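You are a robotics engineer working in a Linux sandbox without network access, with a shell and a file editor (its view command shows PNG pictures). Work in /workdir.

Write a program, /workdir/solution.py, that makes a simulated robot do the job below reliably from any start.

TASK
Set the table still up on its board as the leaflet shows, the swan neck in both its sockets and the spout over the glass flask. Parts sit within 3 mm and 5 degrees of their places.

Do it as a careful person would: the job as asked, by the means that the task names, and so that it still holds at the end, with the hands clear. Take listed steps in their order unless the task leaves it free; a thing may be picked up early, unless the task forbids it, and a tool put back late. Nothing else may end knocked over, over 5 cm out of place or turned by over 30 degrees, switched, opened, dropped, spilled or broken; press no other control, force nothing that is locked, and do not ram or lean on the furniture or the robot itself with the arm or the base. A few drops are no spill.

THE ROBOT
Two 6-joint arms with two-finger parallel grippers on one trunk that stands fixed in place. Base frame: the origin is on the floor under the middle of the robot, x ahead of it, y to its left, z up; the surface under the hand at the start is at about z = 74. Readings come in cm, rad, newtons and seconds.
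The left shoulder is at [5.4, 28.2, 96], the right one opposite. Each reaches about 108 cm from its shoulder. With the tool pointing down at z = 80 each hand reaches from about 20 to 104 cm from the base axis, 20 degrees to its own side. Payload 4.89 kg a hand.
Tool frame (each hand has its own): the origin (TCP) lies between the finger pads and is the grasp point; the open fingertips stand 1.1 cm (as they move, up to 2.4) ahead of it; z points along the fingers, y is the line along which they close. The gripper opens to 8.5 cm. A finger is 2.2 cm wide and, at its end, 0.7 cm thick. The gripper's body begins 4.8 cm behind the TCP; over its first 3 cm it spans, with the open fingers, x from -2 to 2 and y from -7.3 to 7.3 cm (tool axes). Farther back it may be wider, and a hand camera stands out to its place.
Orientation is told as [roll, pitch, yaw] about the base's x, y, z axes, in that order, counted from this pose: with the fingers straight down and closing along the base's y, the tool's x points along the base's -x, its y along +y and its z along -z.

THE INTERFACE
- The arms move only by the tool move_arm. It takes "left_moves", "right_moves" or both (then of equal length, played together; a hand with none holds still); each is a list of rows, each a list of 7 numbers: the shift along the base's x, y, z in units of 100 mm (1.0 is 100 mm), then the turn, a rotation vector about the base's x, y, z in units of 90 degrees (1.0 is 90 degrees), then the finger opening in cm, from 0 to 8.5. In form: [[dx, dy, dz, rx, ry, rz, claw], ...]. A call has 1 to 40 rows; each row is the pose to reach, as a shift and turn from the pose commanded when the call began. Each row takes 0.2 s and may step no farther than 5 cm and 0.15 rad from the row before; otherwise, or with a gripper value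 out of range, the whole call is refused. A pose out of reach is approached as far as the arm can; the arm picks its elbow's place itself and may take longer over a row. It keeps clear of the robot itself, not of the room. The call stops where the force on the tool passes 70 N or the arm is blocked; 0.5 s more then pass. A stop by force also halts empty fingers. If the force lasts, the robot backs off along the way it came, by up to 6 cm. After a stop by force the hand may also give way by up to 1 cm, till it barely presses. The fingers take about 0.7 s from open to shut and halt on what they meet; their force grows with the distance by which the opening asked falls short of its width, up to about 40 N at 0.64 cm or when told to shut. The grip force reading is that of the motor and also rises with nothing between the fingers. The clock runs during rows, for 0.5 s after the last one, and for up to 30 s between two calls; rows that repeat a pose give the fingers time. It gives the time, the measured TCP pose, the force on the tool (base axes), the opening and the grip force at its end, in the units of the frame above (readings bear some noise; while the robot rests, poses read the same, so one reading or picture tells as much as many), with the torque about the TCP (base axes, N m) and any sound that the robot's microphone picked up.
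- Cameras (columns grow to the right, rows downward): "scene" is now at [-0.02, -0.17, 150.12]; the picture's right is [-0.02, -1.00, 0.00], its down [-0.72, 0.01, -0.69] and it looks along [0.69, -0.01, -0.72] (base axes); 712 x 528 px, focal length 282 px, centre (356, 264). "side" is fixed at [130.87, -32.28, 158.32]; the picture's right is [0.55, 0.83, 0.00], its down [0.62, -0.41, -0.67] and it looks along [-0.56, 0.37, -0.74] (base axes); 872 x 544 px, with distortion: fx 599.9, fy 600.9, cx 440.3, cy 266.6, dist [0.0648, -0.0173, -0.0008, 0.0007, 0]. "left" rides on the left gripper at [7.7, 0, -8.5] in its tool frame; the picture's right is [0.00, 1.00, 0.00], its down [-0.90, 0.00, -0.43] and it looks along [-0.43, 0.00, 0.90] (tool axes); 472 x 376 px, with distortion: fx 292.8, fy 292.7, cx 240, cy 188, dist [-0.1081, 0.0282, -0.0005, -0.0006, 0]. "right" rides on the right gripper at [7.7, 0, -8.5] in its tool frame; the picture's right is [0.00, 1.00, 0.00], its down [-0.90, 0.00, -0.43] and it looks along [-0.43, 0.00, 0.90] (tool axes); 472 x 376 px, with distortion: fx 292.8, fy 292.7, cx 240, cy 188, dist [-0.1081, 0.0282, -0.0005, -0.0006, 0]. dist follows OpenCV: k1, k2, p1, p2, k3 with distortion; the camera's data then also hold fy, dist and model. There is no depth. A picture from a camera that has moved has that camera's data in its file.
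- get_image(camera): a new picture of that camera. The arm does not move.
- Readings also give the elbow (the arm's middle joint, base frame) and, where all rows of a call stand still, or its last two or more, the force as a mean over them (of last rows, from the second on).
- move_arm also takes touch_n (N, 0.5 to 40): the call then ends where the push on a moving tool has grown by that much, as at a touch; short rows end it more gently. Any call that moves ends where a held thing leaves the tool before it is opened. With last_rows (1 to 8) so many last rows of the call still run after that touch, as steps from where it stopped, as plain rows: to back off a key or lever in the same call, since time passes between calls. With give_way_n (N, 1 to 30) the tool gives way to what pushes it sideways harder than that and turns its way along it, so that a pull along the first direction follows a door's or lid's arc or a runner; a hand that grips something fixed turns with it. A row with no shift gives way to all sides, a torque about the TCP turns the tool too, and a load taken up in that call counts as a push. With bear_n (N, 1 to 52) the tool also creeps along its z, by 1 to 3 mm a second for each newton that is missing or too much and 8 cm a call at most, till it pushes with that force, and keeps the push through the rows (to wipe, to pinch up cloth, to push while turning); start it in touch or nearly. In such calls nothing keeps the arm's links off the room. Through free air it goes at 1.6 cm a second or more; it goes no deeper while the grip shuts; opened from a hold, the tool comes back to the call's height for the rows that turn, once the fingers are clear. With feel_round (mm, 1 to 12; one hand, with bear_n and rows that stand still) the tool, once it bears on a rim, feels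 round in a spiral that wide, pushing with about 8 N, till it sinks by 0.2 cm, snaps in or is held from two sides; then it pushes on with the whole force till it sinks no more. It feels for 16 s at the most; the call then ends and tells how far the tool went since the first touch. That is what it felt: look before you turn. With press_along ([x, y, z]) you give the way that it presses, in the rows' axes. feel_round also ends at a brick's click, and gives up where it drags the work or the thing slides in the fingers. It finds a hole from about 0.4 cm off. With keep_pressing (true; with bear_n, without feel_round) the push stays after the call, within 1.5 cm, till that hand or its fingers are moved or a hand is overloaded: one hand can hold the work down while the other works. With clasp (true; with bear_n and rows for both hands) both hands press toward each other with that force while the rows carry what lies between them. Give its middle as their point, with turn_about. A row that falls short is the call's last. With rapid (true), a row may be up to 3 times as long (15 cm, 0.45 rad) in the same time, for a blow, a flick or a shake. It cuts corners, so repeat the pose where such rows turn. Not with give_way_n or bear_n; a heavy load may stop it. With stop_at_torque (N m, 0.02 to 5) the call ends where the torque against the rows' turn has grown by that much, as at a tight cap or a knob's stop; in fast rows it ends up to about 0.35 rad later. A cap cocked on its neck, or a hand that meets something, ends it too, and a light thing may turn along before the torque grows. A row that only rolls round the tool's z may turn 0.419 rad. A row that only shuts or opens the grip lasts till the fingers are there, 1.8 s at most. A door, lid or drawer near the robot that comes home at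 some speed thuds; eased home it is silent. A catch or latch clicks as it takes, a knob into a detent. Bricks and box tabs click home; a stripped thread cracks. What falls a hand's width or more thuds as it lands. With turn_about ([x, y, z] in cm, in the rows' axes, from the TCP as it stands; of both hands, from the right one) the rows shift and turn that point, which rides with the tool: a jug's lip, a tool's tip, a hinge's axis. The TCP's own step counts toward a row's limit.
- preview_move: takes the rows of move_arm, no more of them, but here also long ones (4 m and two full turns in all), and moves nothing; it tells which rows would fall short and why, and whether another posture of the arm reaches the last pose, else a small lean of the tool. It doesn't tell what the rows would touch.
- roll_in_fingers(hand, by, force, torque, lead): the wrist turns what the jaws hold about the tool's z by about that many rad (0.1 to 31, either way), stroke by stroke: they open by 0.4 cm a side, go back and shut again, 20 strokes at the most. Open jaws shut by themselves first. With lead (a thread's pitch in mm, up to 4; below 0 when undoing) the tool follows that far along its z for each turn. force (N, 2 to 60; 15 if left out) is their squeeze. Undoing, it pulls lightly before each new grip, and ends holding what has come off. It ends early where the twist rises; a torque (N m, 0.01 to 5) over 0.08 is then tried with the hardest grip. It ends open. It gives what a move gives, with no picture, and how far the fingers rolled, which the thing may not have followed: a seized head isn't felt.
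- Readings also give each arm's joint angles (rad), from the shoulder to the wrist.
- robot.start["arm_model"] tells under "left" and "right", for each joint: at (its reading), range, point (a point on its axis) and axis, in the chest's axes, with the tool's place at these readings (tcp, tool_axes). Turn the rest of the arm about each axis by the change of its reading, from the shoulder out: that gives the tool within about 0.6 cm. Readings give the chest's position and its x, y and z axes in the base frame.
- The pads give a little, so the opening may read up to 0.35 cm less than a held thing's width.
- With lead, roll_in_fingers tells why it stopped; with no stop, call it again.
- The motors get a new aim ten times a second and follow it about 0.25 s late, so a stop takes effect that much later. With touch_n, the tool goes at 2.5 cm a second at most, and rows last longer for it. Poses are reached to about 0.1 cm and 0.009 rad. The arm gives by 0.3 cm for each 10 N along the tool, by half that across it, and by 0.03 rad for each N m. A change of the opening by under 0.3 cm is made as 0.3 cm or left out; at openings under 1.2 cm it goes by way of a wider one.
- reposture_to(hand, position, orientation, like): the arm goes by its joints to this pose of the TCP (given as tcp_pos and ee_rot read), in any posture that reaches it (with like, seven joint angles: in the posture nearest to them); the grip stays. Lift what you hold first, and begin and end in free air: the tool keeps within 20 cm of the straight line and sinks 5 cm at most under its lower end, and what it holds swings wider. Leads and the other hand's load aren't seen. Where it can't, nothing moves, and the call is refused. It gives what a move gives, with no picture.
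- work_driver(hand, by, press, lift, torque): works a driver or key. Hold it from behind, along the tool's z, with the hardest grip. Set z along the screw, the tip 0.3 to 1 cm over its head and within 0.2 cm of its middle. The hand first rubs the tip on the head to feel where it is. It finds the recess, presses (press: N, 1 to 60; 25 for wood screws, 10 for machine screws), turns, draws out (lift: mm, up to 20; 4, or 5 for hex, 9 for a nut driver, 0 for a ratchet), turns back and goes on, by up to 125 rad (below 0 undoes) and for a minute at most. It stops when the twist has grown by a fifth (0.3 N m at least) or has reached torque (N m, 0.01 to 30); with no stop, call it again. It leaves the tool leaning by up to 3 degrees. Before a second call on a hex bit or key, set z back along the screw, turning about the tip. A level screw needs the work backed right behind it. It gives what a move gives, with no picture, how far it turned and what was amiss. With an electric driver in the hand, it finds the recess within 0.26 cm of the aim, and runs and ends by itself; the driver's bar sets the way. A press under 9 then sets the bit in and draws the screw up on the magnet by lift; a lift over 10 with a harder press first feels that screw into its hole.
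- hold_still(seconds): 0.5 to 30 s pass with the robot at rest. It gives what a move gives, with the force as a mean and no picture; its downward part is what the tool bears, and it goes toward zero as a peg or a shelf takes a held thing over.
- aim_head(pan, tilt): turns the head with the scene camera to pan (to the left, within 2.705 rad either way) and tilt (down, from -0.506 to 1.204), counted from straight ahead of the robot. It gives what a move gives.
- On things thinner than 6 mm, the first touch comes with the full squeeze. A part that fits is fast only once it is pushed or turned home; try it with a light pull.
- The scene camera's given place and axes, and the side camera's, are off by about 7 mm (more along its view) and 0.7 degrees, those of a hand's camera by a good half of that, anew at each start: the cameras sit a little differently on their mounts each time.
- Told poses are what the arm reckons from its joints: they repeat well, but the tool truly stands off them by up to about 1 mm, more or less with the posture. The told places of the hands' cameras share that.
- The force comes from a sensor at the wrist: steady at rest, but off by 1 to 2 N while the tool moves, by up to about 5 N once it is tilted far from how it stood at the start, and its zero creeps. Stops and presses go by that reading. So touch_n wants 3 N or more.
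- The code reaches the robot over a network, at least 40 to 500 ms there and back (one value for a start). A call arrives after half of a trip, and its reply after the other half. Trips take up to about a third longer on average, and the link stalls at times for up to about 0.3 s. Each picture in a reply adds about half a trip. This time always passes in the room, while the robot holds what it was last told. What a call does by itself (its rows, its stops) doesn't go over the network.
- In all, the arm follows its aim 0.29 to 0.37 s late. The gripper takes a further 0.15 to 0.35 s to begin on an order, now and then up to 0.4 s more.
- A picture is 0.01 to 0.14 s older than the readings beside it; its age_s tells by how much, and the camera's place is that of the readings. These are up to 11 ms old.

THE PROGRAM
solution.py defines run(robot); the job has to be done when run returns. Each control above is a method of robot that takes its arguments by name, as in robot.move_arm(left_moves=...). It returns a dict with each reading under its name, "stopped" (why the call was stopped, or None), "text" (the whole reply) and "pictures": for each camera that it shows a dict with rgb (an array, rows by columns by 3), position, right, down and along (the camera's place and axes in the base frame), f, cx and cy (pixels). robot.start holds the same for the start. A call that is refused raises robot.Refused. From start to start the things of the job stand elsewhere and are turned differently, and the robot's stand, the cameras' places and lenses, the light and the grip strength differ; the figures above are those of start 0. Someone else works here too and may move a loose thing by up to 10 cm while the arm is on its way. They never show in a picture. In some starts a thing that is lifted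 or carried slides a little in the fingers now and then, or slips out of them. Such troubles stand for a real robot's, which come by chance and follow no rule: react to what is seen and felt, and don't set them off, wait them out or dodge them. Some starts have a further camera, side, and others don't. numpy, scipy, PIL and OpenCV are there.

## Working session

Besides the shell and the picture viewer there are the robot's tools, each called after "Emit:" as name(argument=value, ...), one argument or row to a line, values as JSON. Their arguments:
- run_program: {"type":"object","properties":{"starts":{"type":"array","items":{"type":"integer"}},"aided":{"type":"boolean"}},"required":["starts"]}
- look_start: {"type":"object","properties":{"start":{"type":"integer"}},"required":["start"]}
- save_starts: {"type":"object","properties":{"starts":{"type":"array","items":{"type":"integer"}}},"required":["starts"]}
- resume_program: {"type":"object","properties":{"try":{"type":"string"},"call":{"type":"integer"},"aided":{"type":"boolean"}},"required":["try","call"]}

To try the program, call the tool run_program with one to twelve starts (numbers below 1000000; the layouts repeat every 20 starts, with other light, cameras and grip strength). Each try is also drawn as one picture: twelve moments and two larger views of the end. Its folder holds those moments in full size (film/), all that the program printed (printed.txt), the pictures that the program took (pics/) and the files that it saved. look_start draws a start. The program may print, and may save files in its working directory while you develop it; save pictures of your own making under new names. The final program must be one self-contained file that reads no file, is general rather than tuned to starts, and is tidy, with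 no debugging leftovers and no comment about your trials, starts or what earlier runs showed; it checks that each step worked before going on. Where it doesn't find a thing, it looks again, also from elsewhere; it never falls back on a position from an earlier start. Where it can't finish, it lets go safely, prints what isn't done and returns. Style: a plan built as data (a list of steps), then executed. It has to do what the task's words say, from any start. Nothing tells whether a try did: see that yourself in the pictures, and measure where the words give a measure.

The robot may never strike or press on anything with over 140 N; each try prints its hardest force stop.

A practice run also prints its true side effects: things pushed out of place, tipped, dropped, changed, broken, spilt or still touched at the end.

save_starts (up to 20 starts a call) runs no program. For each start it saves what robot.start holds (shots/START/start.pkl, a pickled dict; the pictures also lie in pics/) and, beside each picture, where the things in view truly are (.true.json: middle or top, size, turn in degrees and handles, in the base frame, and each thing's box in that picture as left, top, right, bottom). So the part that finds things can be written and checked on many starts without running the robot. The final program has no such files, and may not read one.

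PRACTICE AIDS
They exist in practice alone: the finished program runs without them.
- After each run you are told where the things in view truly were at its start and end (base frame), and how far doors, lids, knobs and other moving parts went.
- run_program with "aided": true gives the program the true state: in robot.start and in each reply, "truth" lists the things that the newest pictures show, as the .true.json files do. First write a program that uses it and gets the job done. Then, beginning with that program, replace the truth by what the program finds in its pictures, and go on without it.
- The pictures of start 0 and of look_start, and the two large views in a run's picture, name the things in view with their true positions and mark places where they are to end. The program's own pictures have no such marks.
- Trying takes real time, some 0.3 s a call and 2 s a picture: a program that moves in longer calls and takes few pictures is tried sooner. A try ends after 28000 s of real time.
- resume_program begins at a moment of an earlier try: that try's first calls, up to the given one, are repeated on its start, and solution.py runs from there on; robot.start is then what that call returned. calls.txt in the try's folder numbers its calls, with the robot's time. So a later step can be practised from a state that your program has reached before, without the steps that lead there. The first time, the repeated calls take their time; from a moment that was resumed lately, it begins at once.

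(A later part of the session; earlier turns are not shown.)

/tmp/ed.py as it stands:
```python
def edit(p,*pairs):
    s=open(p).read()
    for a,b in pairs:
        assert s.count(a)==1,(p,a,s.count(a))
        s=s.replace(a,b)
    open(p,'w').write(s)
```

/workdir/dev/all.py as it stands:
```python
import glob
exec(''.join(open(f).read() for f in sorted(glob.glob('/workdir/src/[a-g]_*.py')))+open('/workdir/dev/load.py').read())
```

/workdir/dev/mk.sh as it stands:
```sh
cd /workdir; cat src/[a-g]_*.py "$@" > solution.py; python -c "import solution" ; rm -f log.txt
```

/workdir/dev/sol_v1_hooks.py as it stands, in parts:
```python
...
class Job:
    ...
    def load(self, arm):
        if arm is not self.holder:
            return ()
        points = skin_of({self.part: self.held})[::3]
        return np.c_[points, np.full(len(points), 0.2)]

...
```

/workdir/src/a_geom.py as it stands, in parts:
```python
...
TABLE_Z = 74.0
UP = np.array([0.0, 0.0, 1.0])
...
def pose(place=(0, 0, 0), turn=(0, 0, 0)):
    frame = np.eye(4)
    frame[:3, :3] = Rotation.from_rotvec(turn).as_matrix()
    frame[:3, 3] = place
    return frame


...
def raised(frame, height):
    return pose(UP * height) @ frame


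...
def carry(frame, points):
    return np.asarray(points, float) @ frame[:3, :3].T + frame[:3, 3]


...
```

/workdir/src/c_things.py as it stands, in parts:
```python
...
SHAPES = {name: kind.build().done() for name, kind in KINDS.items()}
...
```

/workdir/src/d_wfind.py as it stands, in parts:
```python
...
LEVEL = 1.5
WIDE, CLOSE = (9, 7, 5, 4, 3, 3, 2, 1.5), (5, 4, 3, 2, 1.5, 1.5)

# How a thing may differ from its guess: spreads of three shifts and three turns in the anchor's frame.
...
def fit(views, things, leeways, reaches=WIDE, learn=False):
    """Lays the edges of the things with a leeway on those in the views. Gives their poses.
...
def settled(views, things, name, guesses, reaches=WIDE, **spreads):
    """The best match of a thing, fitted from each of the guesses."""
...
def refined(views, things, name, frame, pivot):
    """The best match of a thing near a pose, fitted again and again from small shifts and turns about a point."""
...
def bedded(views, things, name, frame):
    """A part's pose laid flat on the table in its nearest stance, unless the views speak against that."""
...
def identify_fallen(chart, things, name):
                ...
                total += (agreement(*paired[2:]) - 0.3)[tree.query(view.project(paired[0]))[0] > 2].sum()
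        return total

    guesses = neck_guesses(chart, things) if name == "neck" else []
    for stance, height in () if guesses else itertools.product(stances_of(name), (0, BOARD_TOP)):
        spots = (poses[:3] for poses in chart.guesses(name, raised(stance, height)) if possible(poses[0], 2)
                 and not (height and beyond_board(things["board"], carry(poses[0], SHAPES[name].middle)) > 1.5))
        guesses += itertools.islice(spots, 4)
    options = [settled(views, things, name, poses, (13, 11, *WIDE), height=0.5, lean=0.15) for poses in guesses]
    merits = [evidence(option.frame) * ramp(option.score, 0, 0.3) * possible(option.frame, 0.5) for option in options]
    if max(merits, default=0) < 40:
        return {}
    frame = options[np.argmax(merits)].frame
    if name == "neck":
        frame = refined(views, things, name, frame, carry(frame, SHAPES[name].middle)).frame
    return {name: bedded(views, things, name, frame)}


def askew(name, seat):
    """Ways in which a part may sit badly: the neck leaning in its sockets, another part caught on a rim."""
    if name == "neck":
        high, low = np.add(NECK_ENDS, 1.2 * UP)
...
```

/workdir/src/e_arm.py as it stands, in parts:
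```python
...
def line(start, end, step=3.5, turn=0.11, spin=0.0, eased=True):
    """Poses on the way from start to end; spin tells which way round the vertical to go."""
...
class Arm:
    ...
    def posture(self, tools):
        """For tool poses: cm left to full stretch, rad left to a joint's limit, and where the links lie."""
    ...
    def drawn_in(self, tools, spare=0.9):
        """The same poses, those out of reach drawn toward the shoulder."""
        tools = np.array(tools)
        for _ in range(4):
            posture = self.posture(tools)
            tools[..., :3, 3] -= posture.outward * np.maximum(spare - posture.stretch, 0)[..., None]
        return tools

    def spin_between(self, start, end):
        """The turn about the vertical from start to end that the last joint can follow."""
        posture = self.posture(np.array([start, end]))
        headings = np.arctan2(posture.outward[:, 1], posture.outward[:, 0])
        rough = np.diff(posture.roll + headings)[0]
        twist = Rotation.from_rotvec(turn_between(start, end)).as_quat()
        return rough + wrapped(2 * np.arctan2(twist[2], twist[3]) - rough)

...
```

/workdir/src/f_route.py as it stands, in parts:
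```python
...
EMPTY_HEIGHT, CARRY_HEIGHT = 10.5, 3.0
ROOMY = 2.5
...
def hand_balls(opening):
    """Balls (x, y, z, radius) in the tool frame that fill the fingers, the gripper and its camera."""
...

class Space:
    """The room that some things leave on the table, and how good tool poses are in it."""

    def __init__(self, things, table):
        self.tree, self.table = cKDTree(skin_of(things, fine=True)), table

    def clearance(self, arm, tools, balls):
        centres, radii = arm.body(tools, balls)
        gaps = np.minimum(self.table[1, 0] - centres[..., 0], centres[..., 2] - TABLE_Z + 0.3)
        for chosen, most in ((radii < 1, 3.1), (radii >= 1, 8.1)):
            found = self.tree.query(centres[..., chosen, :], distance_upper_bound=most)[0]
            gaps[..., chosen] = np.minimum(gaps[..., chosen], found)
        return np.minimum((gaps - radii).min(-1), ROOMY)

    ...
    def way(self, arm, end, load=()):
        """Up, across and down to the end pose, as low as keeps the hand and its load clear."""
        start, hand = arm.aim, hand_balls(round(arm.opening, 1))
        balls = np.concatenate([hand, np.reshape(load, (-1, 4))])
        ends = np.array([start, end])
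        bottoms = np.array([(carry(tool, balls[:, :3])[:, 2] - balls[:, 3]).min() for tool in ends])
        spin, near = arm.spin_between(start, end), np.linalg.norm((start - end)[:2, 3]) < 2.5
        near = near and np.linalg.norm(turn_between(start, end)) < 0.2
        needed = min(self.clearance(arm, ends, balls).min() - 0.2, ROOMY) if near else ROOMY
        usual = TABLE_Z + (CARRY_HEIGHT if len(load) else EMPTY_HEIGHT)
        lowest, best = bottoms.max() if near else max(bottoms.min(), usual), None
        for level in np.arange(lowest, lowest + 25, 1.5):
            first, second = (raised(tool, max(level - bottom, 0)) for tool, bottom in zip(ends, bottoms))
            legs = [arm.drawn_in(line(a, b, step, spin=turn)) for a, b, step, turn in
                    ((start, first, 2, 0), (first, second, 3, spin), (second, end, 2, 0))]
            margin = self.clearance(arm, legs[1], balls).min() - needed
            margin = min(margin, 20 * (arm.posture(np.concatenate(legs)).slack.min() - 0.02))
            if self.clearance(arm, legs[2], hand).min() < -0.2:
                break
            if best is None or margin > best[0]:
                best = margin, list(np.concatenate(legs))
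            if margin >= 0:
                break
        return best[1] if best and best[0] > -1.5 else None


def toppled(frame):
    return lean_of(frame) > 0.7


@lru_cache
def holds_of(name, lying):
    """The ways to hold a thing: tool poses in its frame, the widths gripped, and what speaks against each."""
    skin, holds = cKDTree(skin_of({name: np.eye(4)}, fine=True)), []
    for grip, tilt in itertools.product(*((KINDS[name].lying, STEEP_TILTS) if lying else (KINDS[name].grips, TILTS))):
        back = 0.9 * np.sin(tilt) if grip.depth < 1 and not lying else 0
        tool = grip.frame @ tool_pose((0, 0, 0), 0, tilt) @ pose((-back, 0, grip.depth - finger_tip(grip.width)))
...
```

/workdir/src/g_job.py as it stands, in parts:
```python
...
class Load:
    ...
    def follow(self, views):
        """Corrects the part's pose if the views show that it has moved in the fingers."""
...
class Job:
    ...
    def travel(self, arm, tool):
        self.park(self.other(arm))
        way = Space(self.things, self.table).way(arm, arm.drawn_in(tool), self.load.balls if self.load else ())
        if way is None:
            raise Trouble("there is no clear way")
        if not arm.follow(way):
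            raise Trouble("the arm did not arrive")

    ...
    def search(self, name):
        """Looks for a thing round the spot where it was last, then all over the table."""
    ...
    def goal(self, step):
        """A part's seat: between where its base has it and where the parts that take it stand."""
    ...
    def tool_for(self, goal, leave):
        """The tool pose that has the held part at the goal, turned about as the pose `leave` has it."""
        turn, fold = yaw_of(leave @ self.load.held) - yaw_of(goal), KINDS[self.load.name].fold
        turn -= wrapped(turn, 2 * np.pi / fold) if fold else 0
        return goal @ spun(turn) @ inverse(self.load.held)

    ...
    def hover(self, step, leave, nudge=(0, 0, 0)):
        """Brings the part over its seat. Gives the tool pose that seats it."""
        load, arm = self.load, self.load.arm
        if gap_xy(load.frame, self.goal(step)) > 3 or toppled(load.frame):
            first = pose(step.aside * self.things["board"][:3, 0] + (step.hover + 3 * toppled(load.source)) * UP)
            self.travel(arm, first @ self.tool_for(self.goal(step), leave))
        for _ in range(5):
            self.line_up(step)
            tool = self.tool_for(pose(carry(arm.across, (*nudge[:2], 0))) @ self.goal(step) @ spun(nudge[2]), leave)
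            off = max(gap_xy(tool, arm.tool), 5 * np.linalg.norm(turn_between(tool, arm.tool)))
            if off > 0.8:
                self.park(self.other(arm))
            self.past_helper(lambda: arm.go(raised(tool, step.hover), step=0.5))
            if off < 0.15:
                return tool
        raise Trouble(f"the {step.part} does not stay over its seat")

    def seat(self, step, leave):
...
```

View /workdir/dev/a.png

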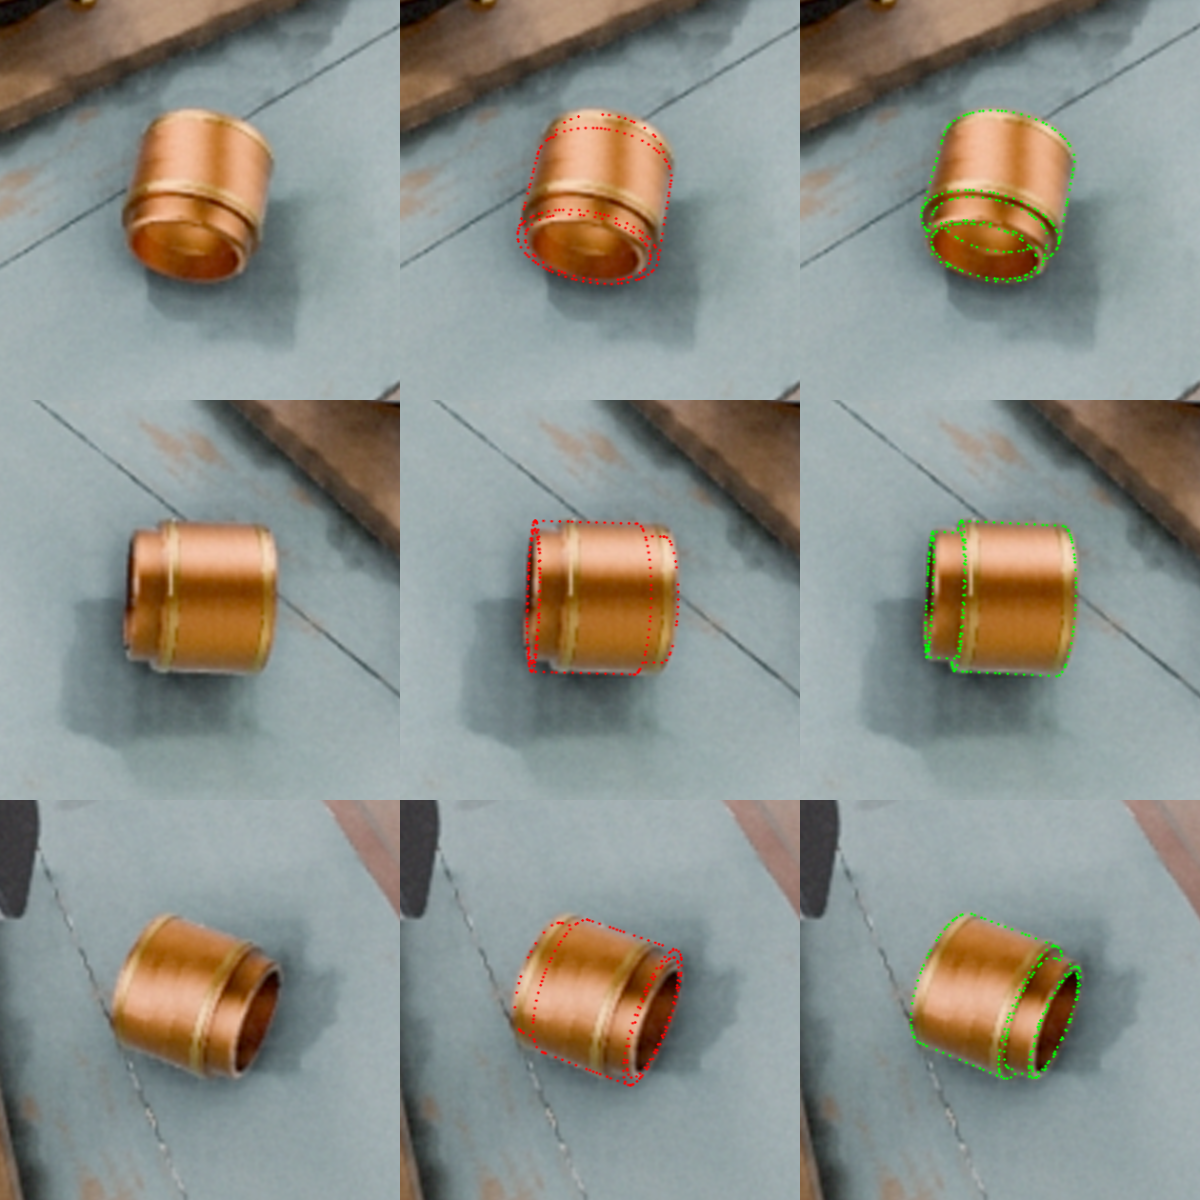

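```bash
cd /workdir; rm -rf /tmp/src_bak_4; cp -r src /tmp/src_bak_4; cat > /tmp/e1.py <<'E'
exec(open('/tmp/ed.py').read())
edit('src/d_wfind.py',
('''    frame = options[np.argmax(merits)].frame
    if name == "neck":
        frame = refined(views, things, name, frame, carry(frame, SHAPES[name].middle)).frame
    return {name: bedded(views, things, name, frame)}
''','''    frame = options[np.argmax(merits)].frame
    middle = carry(frame, SHAPES[name].middle)
    if name == "neck":
        found = refined(views, things, name, frame, middle)
    else:
        turned = [pose(middle, UP * turn) @ pose(-middle) @ frame for turn in np.radians(range(0, 360, 90))]
        found = settled(views, things, name, turned, WIDEST, height=0.5, lean=0.15)
    return {name: bedded(views, things, name, found.frame)}
'''),
('''(13, 11, *WIDE), height=0.5, lean=0.15) for poses''','''WIDEST, height=0.5, lean=0.15) for poses'''),
('''WIDE, CLOSE = (9, 7, 5, 4, 3, 3, 2, 1.5), (5, 4, 3, 2, 1.5, 1.5)
''','''# How many pixels from where it is expected an edge is looked for, in each round of a fit.
CLOSE = (5, 4, 3, 2, 1.5, 1.5)
WIDE = (9, 7, 5, 4, 3, 3, 2, 1.5)
WIDEST = (13, 11, *WIDE)
'''))
edit('src/f_route.py',
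('''        return best[1] if best and best[0] > -1.5 else None
''','''        return best[1] if best and best[0] > -1.5 else None

    def skim(self, arm, end, load):
        """As much of the way to the end pose as a load can make just over the table, from where a fall is short."""
        balls = np.concatenate([hand_balls(round(arm.opening, 1)), load])
        start = raised(arm.aim, max(TABLE_Z + CARRY_HEIGHT - bottom_of(arm.aim, balls), 0))
        tools = arm.drawn_in(line(start, raised(end, (start - end)[2, 3]), 1, spin=arm.spin_between(start, end), eased=False))
        clear = (self.clearance(arm, tools, balls) >= ROOMY) & (arm.posture(tools).slack > 0.05)
        stop = np.argmin([*clear, False]) - 3
        if stop < 4:
            return []
        return line(arm.aim, start) + list(arm.drawn_in(line(start, tools[stop], 3, spin=arm.spin_between(start, tools[stop]))))
'''),
('''        bottoms = np.array([(carry(tool, balls[:, :3])[:, 2] - balls[:, 3]).min() for tool in ends])
''','''        bottoms = np.array([bottom_of(tool, balls) for tool in ends])
'''),
('''class Space:
''','''def bottom_of(tool, balls):
    return (carry(tool, balls[:, :3])[:, 2] - balls[:, 3]).min()


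class Space:
'''))
edit('src/g_job.py',
('''            self.travel(arm, first @ self.tool_for(self.goal(step), leave))
''','''            first = first @ self.tool_for(self.goal(step), leave)
            if step.part != "neck" and step.seat[2] > CARRY_HEIGHT and not toppled(load.frame):
                arm.follow(Space(self.things, self.table).skim(arm, first, load.balls))
            self.travel(arm, first)
'''))
E
python /tmp/e1.py; sh dev/mk.sh dev/hooks.py; grep -n "def park" -A5 src/g_job.py
```

```text
122:    def park(self, arm):
123-        if not arm.parked:
124-            arm.rise_to(SURVEY_Z)
125-            arm.swing(arm.berth, 8.5)
126-
127-    def past_helper(self, move):
```

Emit:
run_program(
  starts=[12,22,17,3,18,19],
  aided=true,
)

```text
start 12: the program ran to its end; ended at 694 s after 217 calls; force stops 0; side effects: none; picture: runs/029_start12/film.png
truly, at the start (base frame, cm): still board middle [71.3, -2.7, 79.1], turned -86.0 degrees; spirit burner middle [58.3, -14.1, 75.7], turned 70.0 degrees; iron trivet middle [79.6, 20.6, 76.2], turned -96.0 degrees; copper boiler middle [58.9, 24.7, 77.5], turned 59.0 degrees; brass sieve middle [51.9, -4.8, 75.7], turned -34.0 degrees; copper column middle [78.3, 38.0, 76.5], turned -3.0 degrees; onion dome middle [53.8, -22.9, 76.9], turned -170.0 degrees; copper cooler middle [57.6, -39.2, 78.5], turned 138.0 degrees; swan neck pipe middle [77.2, -34.4, 80.2], turned -65.0 degrees; glass flask middle [72.1, -52.7, 76.5], turned -137.0 degrees; pipe rest middle [77.2, -34.4, 77.7], turned -65.0 degrees; leaflet middle [99.4, 17.2, 87.3], turned -96.0 degrees
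truly, at the end (base frame, cm): still board middle [71.2, -2.7, 79.1], turned -86.0 degrees; spirit burner middle [70.6, 5.3, 77.5], turned 74.0 degrees; iron trivet middle [80.5, 30.4, 77.3], turned -132.0 degrees; copper boiler middle [58.9, 24.7, 77.5], turned 59.0 degrees; brass sieve middle [51.9, -4.8, 75.7], turned -34.0 degrees; copper column middle [78.3, 38.0, 76.5], turned -3.0 degrees; onion dome middle [53.8, -22.9, 76.9], turned -170.0 degrees; copper cooler middle [57.6, -39.2, 78.5], turned 138.0 degrees; swan neck pipe middle [77.2, -34.4, 80.2], turned -65.0 degrees; glass flask middle [72.1, -52.7, 76.5], turned -137.0 degrees
Setback: the arm did not arrive.
Setback: the arm did not arrive.
Setback: the arm did not arrive.
Setback: the fingers met something at the trivet.
Setback: the fingers met something at the trivet.
Setback: the fingers met something at the trivet.
Setback: the fingers met something at the trivet.
Setback: the fingers met something at the trivet.
Setback: the fingers met something at the trivet.
Not in place: trivet, boiler, sieve, column, dome, flask, cooler, neck.
highs tri1.58 | search tri, search tri, search tri, search tri, search tri, search tri
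final bur 0.05, tri 27.50 y-46 t54, boi 23.40, sie 24.00, col 35.58, dom 36.39, fla 39.07, coo 35.89 y-136, nec 36.62 y21

start 22: the program ran to its end; ended at 721 s after 312 calls; force stops 0; side effects: none; picture: runs/029_start22/film.png
truly, at the start (base frame, cm): still board middle [83.7, -4.0, 79.1], turned -169.0 degrees; spirit burner middle [54.0, 1.0, 75.7], turned -69.0 degrees; iron trivet middle [72.1, 18.7, 76.2], turned 120.0 degrees; copper boiler middle [49.8, 34.6, 77.5], turned -43.0 degrees; brass sieve middle [59.3, 22.2, 75.7], turned -25.0 degrees; copper column middle [69.9, 32.7, 76.5], turned -3.0 degrees; onion dome middle [56.0, 11.7, 76.9], turned -84.0 degrees; copper cooler middle [52.5, -11.9, 78.5], turned 119.0 degrees; swan neck pipe middle [77.6, -28.7, 80.2], turned -97.0 degrees; glass flask middle [53.8, -24.4, 76.5], turned -133.0 degrees; pipe rest middle [77.6, -28.7, 77.7], turned -97.0 degrees
truly, at the end (base frame, cm): still board middle [83.7, -3.9, 79.1], turned -169.0 degrees; spirit burner middle [91.6, -2.4, 77.5], turned -75.0 degrees; iron trivet middle [91.6, -2.4, 78.0], turned 71.0 degrees; copper boiler middle [91.6, -2.4, 83.2], turned -61.0 degrees; brass sieve middle [91.6, -2.5, 86.8], turned -44.0 degrees; copper column middle [91.6, -2.4, 88.2], turned -37.0 degrees; onion dome middle [91.6, -2.4, 92.6], turned -85.0 degrees; copper cooler middle [77.1, -5.2, 86.3], turned -169.0 degrees; swan neck pipe middle [85.1, -3.6, 94.4], turned -169.0 degrees; glass flask middle [72.9, -6.0, 78.3], turned -122.0 degrees
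Setback: it slipped out of the fingers.
Setback: the trivet is not where it was.
The still is set up.
highs | search bur, search tri, search nec=done
final bur 0.05, tri 0.05, boi 0.05, sie 0.13, col 0.05, dom 0.05, fla 0.00, coo 0.02, nec 0.07

start 17: the program ran to its end; ended at 697 s after 309 calls; force stops 0; side effects: none; picture: runs/029_start17/film.png
truly, at the start (base frame, cm): still board middle [76.8, 5.2, 79.1], turned 163.0 degrees; spirit burner middle [77.0, 22.0, 75.7], turned -83.0 degrees; iron trivet middle [78.5, 34.3, 76.2], turned -110.0 degrees; copper boiler middle [62.1, 50.8, 77.5], turned -144.0 degrees; brass sieve middle [59.2, 24.6, 75.7], turned -161.0 degrees; copper column middle [79.5, 50.1, 76.5], turned 1.0 degrees; onion dome middle [65.3, -27.2, 76.9], turned 173.0 degrees; copper cooler middle [50.7, -3.9, 78.5], turned -110.0 degrees; swan neck pipe middle [74.2, -22.3, 80.2], turned -87.0 degrees; glass flask middle [60.7, -13.7, 76.5], turned 153.0 degrees; pipe rest middle [74.2, -22.3, 77.7], turned -87.0 degrees; leaflet middle [100.2, 40.6, 87.3], turned -97.0 degrees
truly, at the end (base frame, cm): still board middle [76.8, 5.2, 79.1], turned 163.0 degrees; spirit burner middle [84.4, 3.0, 77.5], turned -92.0 degrees; iron trivet middle [84.4, 3.0, 78.0], turned -76.0 degrees; copper boiler middle [84.5, 3.0, 83.2], turned 170.0 degrees; brass sieve middle [84.5, 3.0, 86.8], turned 173.0 degrees; copper column middle [84.5, 3.0, 88.2], turned -43.0 degrees; onion dome middle [84.5, 2.9, 92.6], turned -159.0 degrees; copper cooler middle [70.3, 7.1, 86.3], turned 163.0 degrees; swan neck pipe middle [78.2, 4.8, 94.4], turned 164.0 degrees; glass flask middle [66.2, 8.3, 78.3], turned 164.0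 degrees
Setback: the burner is not where it was.
The still is set up.
highs | search bur, slid tri, search tri=done, slid col, search col=done, slid nec, search nec=done
final bur 0.15, tri 0.15, boi 0.15, sie 0.15, col 0.15, dom 0.06, fla 0.14, coo 0.10, nec 0.05

start 3: the program ran to its end; ended at 708 s after 307 calls; force stops 0; side effects: none; picture: runs/029_start3/film.png
truly, at the start (base frame, cm): still board middle [76.3, 4.4, 79.1], turned 1.0 degrees; spirit burner middle [51.3, 13.2, 75.7], turned 155.0 degrees; iron trivet middle [74.6, 23.5, 76.2], turned -166.0 degrees; copper boiler middle [55.0, 46.9, 77.5], turned 151.0 degrees; brass sieve middle [51.0, 33.5, 75.7], turned 18.0 degrees; copper column middle [75.9, 49.0, 76.5], turned 7.0 degrees; onion dome middle [56.2, -30.0, 76.9], turned -138.0 degrees; copper cooler middle [61.9, -18.8, 78.5], turned 161.0 degrees; swan neck pipe middle [77.4, -27.3, 80.2], turned -61.0 degrees; glass flask middle [60.1, -6.9, 76.5], turned -28.0 degrees; leaflet middle [98.5, 36.1, 87.3], turned -84.0 degrees; pipe rest middle [77.4, -27.3, 77.7], turned -61.0 degrees
truly, at the end (base frame, cm): still board middle [76.3, 4.4, 79.1], turned 1.0 degrees; spirit burner middle [68.4, 4.3, 77.5], turned 141.0 degrees; iron trivet middle [68.4, 4.3, 78.0], turned 121.0 degrees; copper boiler middle [68.4, 4.3, 83.2], turned 122.0 degrees; brass sieve middle [68.3, 4.3, 86.8], turned 19.0 degrees; copper column middle [68.4, 4.3, 88.2], turned -8.0 degrees; onion dome middle [68.4, 4.2, 92.6], turned -113.0 degrees; copper cooler middle [83.1, 4.4, 86.3], turned 1.0 degrees; swan neck pipe middle [74.9, 4.3, 94.4], turned 1.0 degrees; glass flask middle [87.2, 4.5, 78.3], turned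 2.0 degrees
Setback: it slipped out of the fingers.
The still is set up.
highs | search dom, slid coo, search coo=done, search nec=done
final bur 0.11, tri 0.11, boi 0.11, sie 0.04, col 0.11, dom 0.12, fla 0.13, coo 0.14, nec 0.12

start 18: the program ran to its end; ended at 832 s after 373 calls; force stops 0; side effects: none; picture: runs/029_start18/film.png
truly, at the start (base frame, cm): still board middle [66.0, -1.4, 79.1], turned -93.0 degrees; spirit burner middle [42.5, 17.0, 75.7], turned -82.0 degrees; iron trivet middle [48.6, -2.7, 76.2], turned 23.0 degrees; copper boiler middle [51.8, 30.5, 77.5], turned -84.0 degrees; brass sieve middle [66.6, 30.3, 75.7], turned 21.0 degrees; copper column middle [75.2, 39.8, 76.5], turned 50.0 degrees; onion dome middle [39.4, -18.2, 76.9], turned -77.0 degrees; copper cooler middle [46.2, -35.6, 78.5], turned -134.0 degrees; swan neck pipe middle [67.5, -37.1, 80.2], turned -69.0 degrees; glass flask middle [56.2, -41.9, 76.5], turned 143.0 degrees; pipe rest middle [67.5, -37.1, 77.7], turned -69.0 degrees; leaflet middle [92.4, 14.4, 87.3], turned -87.0 degrees
truly, at the end (base frame, cm): still board middle [66.0, -1.4, 79.1], turned -93.0 degrees; spirit burner middle [66.4, 6.5, 77.5], turned -99.0 degrees; iron trivet middle [66.4, 6.6, 78.0], turned 27.0 degrees; copper boiler middle [66.3, 6.6, 83.2], turned -102.0 degrees; brass sieve middle [66.3, 6.6, 86.8], turned -12.0 degrees; copper column middle [66.4, 6.5, 88.2], turned 28.0 degrees; onion dome middle [66.3, 6.5, 92.6], turned -50.0 degrees; copper cooler middle [65.6, -8.2, 86.3], turned -93.0 degrees; swan neck pipe middle [66.0, 0.1, 94.4], turned -93.0 degrees; glass flask middle [65.5, -12.5, 78.3], turned -121.0 degrees
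Setback: it slipped out of the fingers.
Setback: it slipped out of the fingers.
Setback: it slipped out of the fingers.
The still is set up.
highs | slid tri, search tri=done, search sie, search col, slid col, search col=done, search coo, search nec=done
final bur 0.09, tri 0.02, boi 0.12, sie 0.12, col 0.09, dom 0.15, fla 0.14, coo 0.10, nec 0.08

start 19: the program ran to its end; ended at 661 s after 297 calls; force stops 0; side effects: none; picture: runs/029_start19/film.png
truly, at the start (base frame, cm): still board middle [77.4, -1.5, 79.1], turned 170.0 degrees; spirit burner middle [56.3, 15.0, 75.7], turned 148.0 degrees; iron trivet middle [69.3, 23.3, 76.2], turned 31.0 degrees; copper boiler middle [65.3, 48.8, 77.5], turned -162.0 degrees; brass sieve middle [44.4, 20.8, 75.7], turned -95.0 degrees; copper column middle [55.2, 24.0, 76.5], turned 14.0 degrees; onion dome middle [52.1, -6.8, 76.9], turned -124.0 degrees; copper cooler middle [45.4, -21.7, 78.5], turned -116.0 degrees; swan neck pipe middle [68.6, -26.6, 80.2], turned -85.0 degrees; glass flask middle [59.6, -25.0, 76.5], turned 14.0 degrees; pipe rest middle [68.6, -26.6, 77.7], turned -85.0 degrees
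truly, at the end (base frame, cm): still board middle [77.4, -1.5, 79.1], turned 170.0 degrees; spirit burner middle [85.3, -2.9, 77.5], turned 123.0 degrees; iron trivet middle [85.3, -2.8, 78.0], turned 50.0 degrees; copper boiler middle [85.4, -2.8, 83.2], turned 158.0 degrees; brass sieve middle [85.4, -2.9, 86.8], turned -105.0 degrees; copper column middle [85.3, -2.9, 88.2], turned -12.0 degrees; onion dome middle [85.3, -2.9, 92.6], turned -133.0 degrees; copper cooler middle [70.7, -0.3, 86.3], turned 170.0 degrees; swan neck pipe middle [78.9, -1.8, 94.4], turned 170.0 degrees; glass flask middle [66.5, 0.4, 78.3], turned 4.0 degrees
Setback: the cooler is not where it was.
The still is set up.
highs | search coo, slid coo, search coo=done, slid nec, search nec=done
final bur 0.02, tri 0.09, boi 0.15, sie 0.12, col 0.02, dom 0.02, fla 0.07, coo 0.09, nec 0.05
```

```bash
cd /workdir; awk '/== trivet/{f=1} f' runs/029_start12/log.txt | cut -c1-260 | head -70
```

```text
== trivet
57   move l 17 approach/travel t 148.3 [80.14, 25.11, 93.71] F [0.2, -1.7, 0.5] M [0.26, 0.02, 0.02] w 5.45 0.1  
58   look 22 approach TRUE [79.6, 20.6, 76.2] y-96 t0 z74.0
   refind 0 trivet err [0.08, -0.05, -0.03] 0.1 [0.82, 0.84, 0.71, 0.96, 448.0]
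59   move l 11 approach/travel t 151.5 [80.13, 25.0, 83.25] F [0.3, -0.2, -0.3] M [0.05, 0.03, 0.01] w 5.45 0.0  
60   look 23 approach TRUE [79.6, 20.6, 76.2] y-96 t0 z74.0
   refind 0 trivet err [0.08, -0.06, -0.02] 0.3 [0.84, 0.86, 0.68, 0.96, 497.0]
   move left cost 0.9 tilt -0 w 1.0 True
61   move l 1 take t 153.3 [80.12, 25.01, 83.27] F [0.2, -0.8, 0.1] M [0.12, 0.02, 0.01] w 3.25 0.0  
62   move l 13 take t 156.6 [80.15, 25.0, 78.67] F [-1.0, -0.3, 0.5] M [0.06, -0.16, 0.01] w 3.2 0.0  
63   look 24 take TRUE [79.6, 20.6, 76.2] y-96 t0 z74.0
   refind 0 trivet err [0.09, -0.07, -0.0] 0.6 [0.73, 0.75, 0.61, 0.93, 469.0]
64   move l 1 take t 158.2 [80.14, 25.01, 78.69] F [-0.7, -0.1, 0.4] M [0.09, -0.15, 0.01] w 1.12 33.9  
65   hold l 0 take t 159.3 [80.15, 24.99, 78.69] F [-0.4, -0.3, 0.6] M [0.06, -0.13, 0.04] w 1.12 33.9  
66   look 25 take TRUE [79.7, 20.6, 76.2] y-95 t0 z74.0
67   move l 7 take t 161.6 [80.09, 25.03, 80.64] F [0.6, -0.1, -2.0] M [0.13, 0.06, -0.02] w 1.12 33.6  TRUE [79.6, 20.6, 78.1] y-95 t0 z75.9 inhand [0.0, -4.5, 2.5]
68   move l 23 seat/hover/travel t 167.0 [71.33, 9.84, 84.98] F [13.4, 4.5, 42.6] M [0.25, 0.02, -0.05] w 0.95 34.1  TRUE [70.6, 11.5, 81.1] y-179 t90 z74.9 inhand [0.8, 1.7, 3.9]
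   TROUBLE the arm did not arrive
69   move l 21 unload/put_down/travel t 172.1 [79.75, 24.94, 80.26] F [4.0, -0.2, 26.6] M [0.2, -0.2, 0.03] w 0.55 30.6  TRUE [79.1, 26.6, 79.0] y174 t90 z72.6 inhand [0.8, 1.6, 1.3]
   TROUBLE the arm did not arrive
70   move l 3 unload/put_down/travel t 173.4 [79.8, 24.96, 80.25] F [-1.6, -0.9, 10.5] M [0.25, 0.07, 0.02] w 0.55 30.7  TRUE [79.2, 26.6, 79.0] y175 t90 z72.6 inhand [0.7, 1.6, 1.3]
   TROUBLE the arm did not arrive
71   move l 3 unload/put_down/travel t 174.7 [80.1, 25.03, 80.6] F [-0.4, -0.5, -2.1] M [0.08, -0.09, -0.01] w 0.55 30.3  TRUE [79.4, 26.7, 79.3] y176 t90 z73.0 inhand [0.9, 1.6, 1.3]
72   move l 27 unload/put_down/lower/past_helper t 176.7 [80.1, 25.03, 80.28] F [0.2, -0.8, -1.6] M [0.13, 0.0, 0.01] w 0.55 30.3 stopped in row 7 (left hand): touch's line, as far along as the tool got TRUE [79.5, 26.7, 79.0] y176 t90 z72.6 inhand [0.8, 1.6, 
73   hold l 0 unload/put_down/lower t 177.7 [80.11, 25.03, 80.31] F [0.3, -0.4, -1.2] M [0.08, 0.01, 0.01] w 0.55 30.0  TRUE [79.5, 26.7, 79.0] y176 t90 z72.7 inhand [0.8, 1.6, 1.3]
74   move l 10 unload/put_down/lower t 180.4 [80.08, 25.0, 80.27] F [0.1, 0.1, 3.4] M [0.11, -0.1, 0.01] w 0.55 30.5  TRUE [79.4, 26.7, 79.0] y177 t89 z72.6 inhand [0.8, 1.6, 1.3]
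75   move l 10 unload/put_down/lower t 183.1 [80.08, 25.0, 80.27] F [0.1, -0.2, 3.4] M [0.12, -0.03, 0.01] w 0.55 31.0  TRUE [79.4, 26.7, 79.0] y177 t89 z72.6 inhand [0.8, 1.6, 1.3]
   lower high 1.58 xy [-0.07, 0.01] turn [-0.007, 0.002, 0.004]
76   move l 1 unload/put_down/let_go t 184.7 [80.05, 24.99, 80.28] F [-0.3, -0.8, 0.5] M [0.12, -0.06, 0.01] w 2.2 0.0  
77   hold l 0 unload/put_down/let_go t 185.8 [80.05, 24.99, 80.28] F [-0.1, -0.7, 0.5] M [0.12, -0.02, 0.01] w 2.2 0.0  
78   move l 7 unload/put_down/let_go t 187.8 [80.07, 25.02, 84.94] F [-0.2, -0.8, 0.2] M [0.13, -0.04, -0.01] w 2.2 0.0  
79   move l 10 search/look_round/travel t 190.5 [73.97, 22.24, 97.89] F [-0.4, -0.2, 0.4] M [0.05, -0.08, 0.0] w 2.2 0.1  
80   move l 1 search/look_round t 192.4 [73.98, 22.26, 97.88] F [-0.5, -0.6, 0.3] M [0.1, -0.09, 0.0] w 8.53 0.1  
81   hold l 0 search/look_round t 193.5 [73.98, 22.26, 97.88] F [-0.6, -0.4, 0.1] M [0.08, -0.1, -0.01] w 8.53 0.0  
82   look 26 search/look_round TRUE [78.8, 26.6, 78.9] y175 t90 z73.0
83   move l 18 search/look_round/travel t 197.8 [77.07, 15.18, 97.93] F [-1.2, -0.3, 0.1] M [0.06, -0.18, -0.01] w 8.53 0.1  
84   move l 1 search/look_round t 198.7 [77.07, 15.19, 97.93] F [-1.0, -0.7, 0.2] M [0.12, -0.15, 0.0] w 8.53 0.0  
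85   hold l 0 search/look_round t 199.8 [77.07, 15.18, 97.93] F [-1.4, -0.6, 0.1] M [0.1, -0.19, 0.0] w 8.53 0.0  
86   look 27 search/look_round TRUE [78.8, 26.6, 78.9] y175 t90 z73.0
87   move l 31 search/look_round/travel t 206.8 [80.33, 26.45, 98.01] F [-0.3, -0.6, -0.1] M [0.11, -0.06, 0.02] w 8.53 0.1  
88   move l 1 search/look_round t 207.6 [80.33, 26.44, 98.01] F [-0.1, -0.2, -0.2] M [0.04, -0.03, 0.02] w 8.53 0.0  
89   hold l 0 search/look_round t 208.7 [80.33, 26.44, 98.01] F [-0.3, -0.6, 0.1] M [0.1, -0.05, 0.02] w 8.53 0.1  
90   look 28 search/look_round TRUE [78.8, 26.6, 78.9] y175 t90 z73.0
   NOTE search trivet err [0.26, 2.29, 5.96] 59.7 lean 90 False
== trivet
91   move l 8 approach/travel/park t 241.1 [80.34, 26.46, 108.03] F [-0.8, -0.7, 0.4] M [0.12, -0.12, -0.03] w 8.53 0.1  
92   move l 16 approach/travel/park t 244.9 [37.98, 62.0, 112.03] F [-0.1, -1.3, 0.6] M [0.21, -0.04, 0.0] w 8.53 0.0  
93   move r 39 approach/travel t 253.4 [83.04, 24.0, 88.8] F [-0.2, 0.2, 2.6] M [-0.25, 0.07, -0.03] w 8.53 0.0  
94   look 29 approach TRUE [78.8, 26.6, 78.9] y175 t90 z73.0
   refind 0 trivet err [0.26, 2.3, 5.96] 59.9 [0.55, 0.59, 0.8, 0.66, 267.0]
   move right cost 5.0 tilt -50 w 1.0 False
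95   move r 1 take t 255.4 [83.18, 23.99, 88.79] F [-0.1, 0.3, 1.9] M [-0.18, 0.07, -0.02] w 3.25 0.0  
96   move r 22 take t 258.1 [83.2, 23.95, 85.58] F [1.0, 1.0, 3.4] M [-0.31, 0.13, 0.01] w 3.2 0.0 stopped in row 11 (right hand): touch's line, as far along as the tool got 
97   move r 1 take t 258.9 [83.19, 23.96, 85.58] F [0.8, 1.2, 3.0] M [-0.38, 0.13, 0.02] w 3.25 0.0  
98   hold r 0 take t 260.0 [83.19, 23.96, 85.58] F [0.5, 1.3, 2.9] M [-0.37, 0.12, 0.01] w 3.25 0.0  
99   move r 7 take t 262.1 [83.07, 24.04, 88.84] F [0.4, 1.1, 2.3] M [-0.31, 0.12, 0.01] w 3.25 0.0  
   TROUBLE the fingers met something at the trivet
100   move r 13 search/look_round/park t 265.3 [81.95, 23.62, 108.0] F [0.8, 0.5, 1.7] M [-0.18, 0.14, 0.06] w 3.25 0.0  
101   move r 25 search/look_round/park t 271.0 [37.9, -61.88, 111.94] F [-0.1, 0.1, 0.5] M [-0.02, -0.02, -0.01] w 8.47 0.1  
102   move l 22 search/look_round/travel t 276.1 [73.17, 29.92, 98.01] F [-0.2, 0.6, 0.5] M [-0.08, -0.03, 0.01] w 8.53 0.1  
103   move l 1 search/look_round t 276.9 [73.16, 29.94, 98.01] F [0.0, 0.3, 0.5] M [-0.05, -0.01, 0.0] w 8.53 0.1  
104   hold l 0 search/look_round t 278.0 [73.16, 29.94, 98.01] F [-0.2, 0.6, 0.5] M [-0.09, -0.03, 0.0] w 8.53 0.0  
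105   look 30 search/look_round TRUE [78.8, 26.6, 78.9] y175 t90 z73.0
106   move l 18 search/look_round/travel t 282.4 [77.04, 23.23, 98.01] F [-0.5, 0.3, 0.6] M [-0.04, -0.08, 0.0] w 8.53 0.0  
107   move l 1 search/look_round t 283.3 [77.04, 23.23, 98.02] F [-0.8, 0.1, 0.6] M [-0.03, -0.12, 0.0] w 8.53 0.0  
108   hold l 0 search/look_round t 284.3 [77.04, 23.23, 98.02] F [-0.6, 0.4, 0.5] M [-0.07, -0.09, 0.01] w 8.53 0.1  
109   look 31 search/look_round TRUE [78.8, 26.6, 78.9] y175 t90 z73.0
110   move l 31 search/look_round/travel t 291.3 [79.07, 34.91, 97.98] F [0.6, -0.9, -0.1] M [0.14, 0.07, 0.0] w 8.53 0.0  
111   move l 1 search/look_round t 292.2 [79.07, 34.91, 97.97] F [0.3, -0.8, 0.1] M [0.12, 0.02, 0.0] w 8.53 0.1  
112   hold l 0 search/look_round t 293.2 [79.07, 34.91, 97.97] F [0.5, -0.9, -0.1] M [0.14, 0.04, 0.0] w 8.53 0.0  
```

View /workdir/runs/029_start12/film.png

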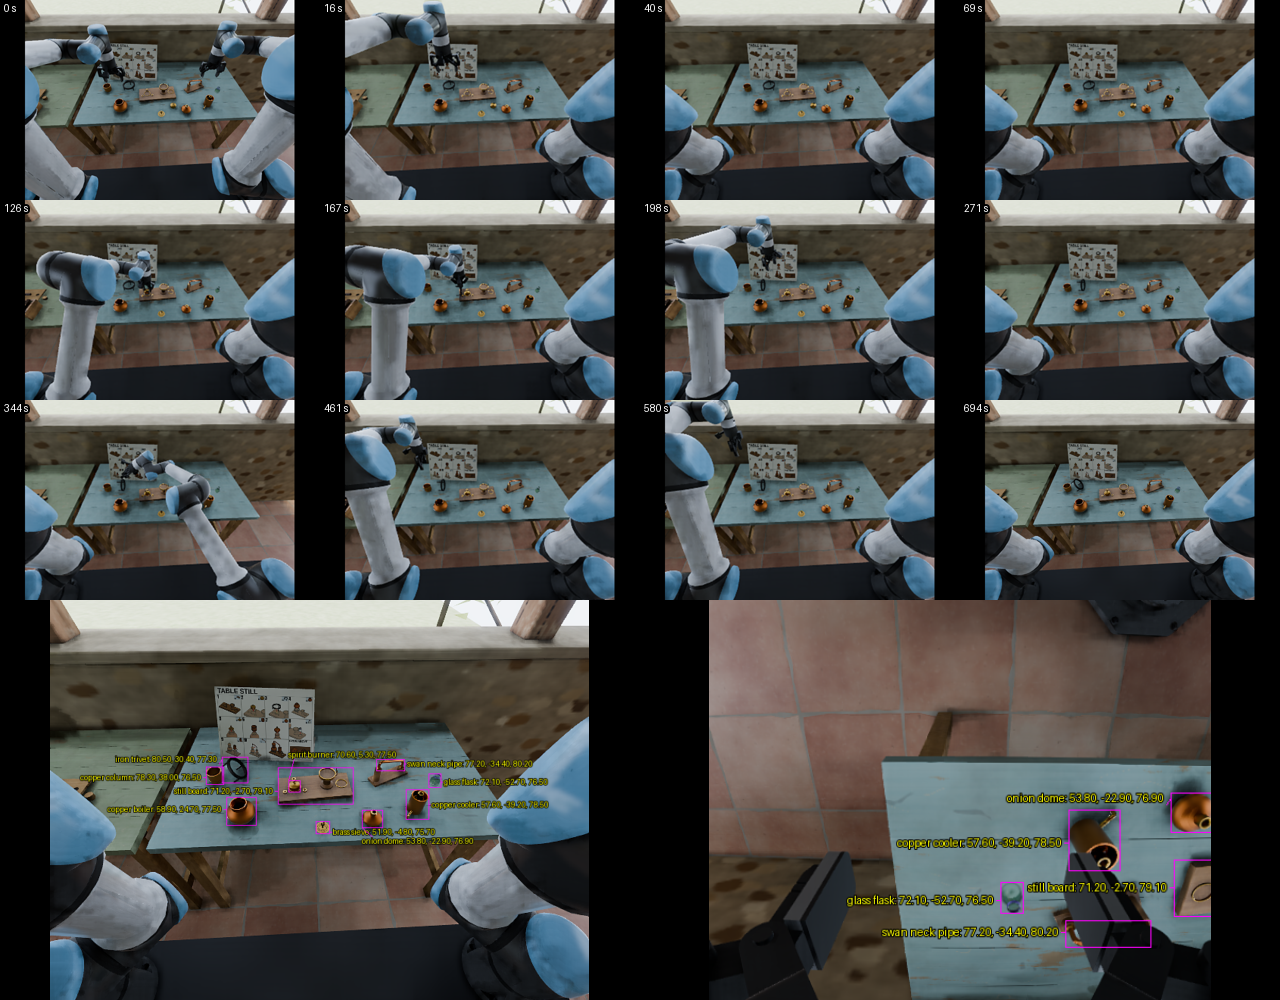

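```bash
cd /workdir; cat > /tmp/t27.py <<'E'
import glob,re,collections
C=collections.Counter(); n=0
for f in sorted(glob.glob('runs/0[12][0-9]_*/log.txt')):
    L=open(f).read().split('\n'); part=None; n+=1
    for i,l in enumerate(L):
        if l.startswith('=='): part=l[3:]; C[part,'takes']+=1
        if 'TROUBLE it slipped' in l or ('TROUBLE the arm did not' in l and 'seat' in L[i-1]):
            nxt=[m for m in L[i:i+30] if 'look' in m and 'TRUE' in m][:1]
            m=re.search(r'stopped in row \d+',L[i-1]); a=L[i-1].split()
            t=re.search(r'TRUE.*',nxt[0]).group(0) if nxt else ''
            print(f[5:-8],part,a[3],a[4][-22:],m.group(0)[8:] if m else '','|',t[5:])
print(n,C)
E
python /tmp/t27.py | sort -k2,2 | cut -c1-120; python dev/ov.py 029_start12 26 29 30 31
```

```text
017_start5 trivet 28 seat/travel  | Traceback (most recent call last):
  File "/tmp/t27.py", line 11, in <module>
    print(f[5:-8],part,a[3],a[4][-22:],m.group(0)[8:] if m else '','|',t[5:])
                       ~^^^
IndexError: list index out of range
```

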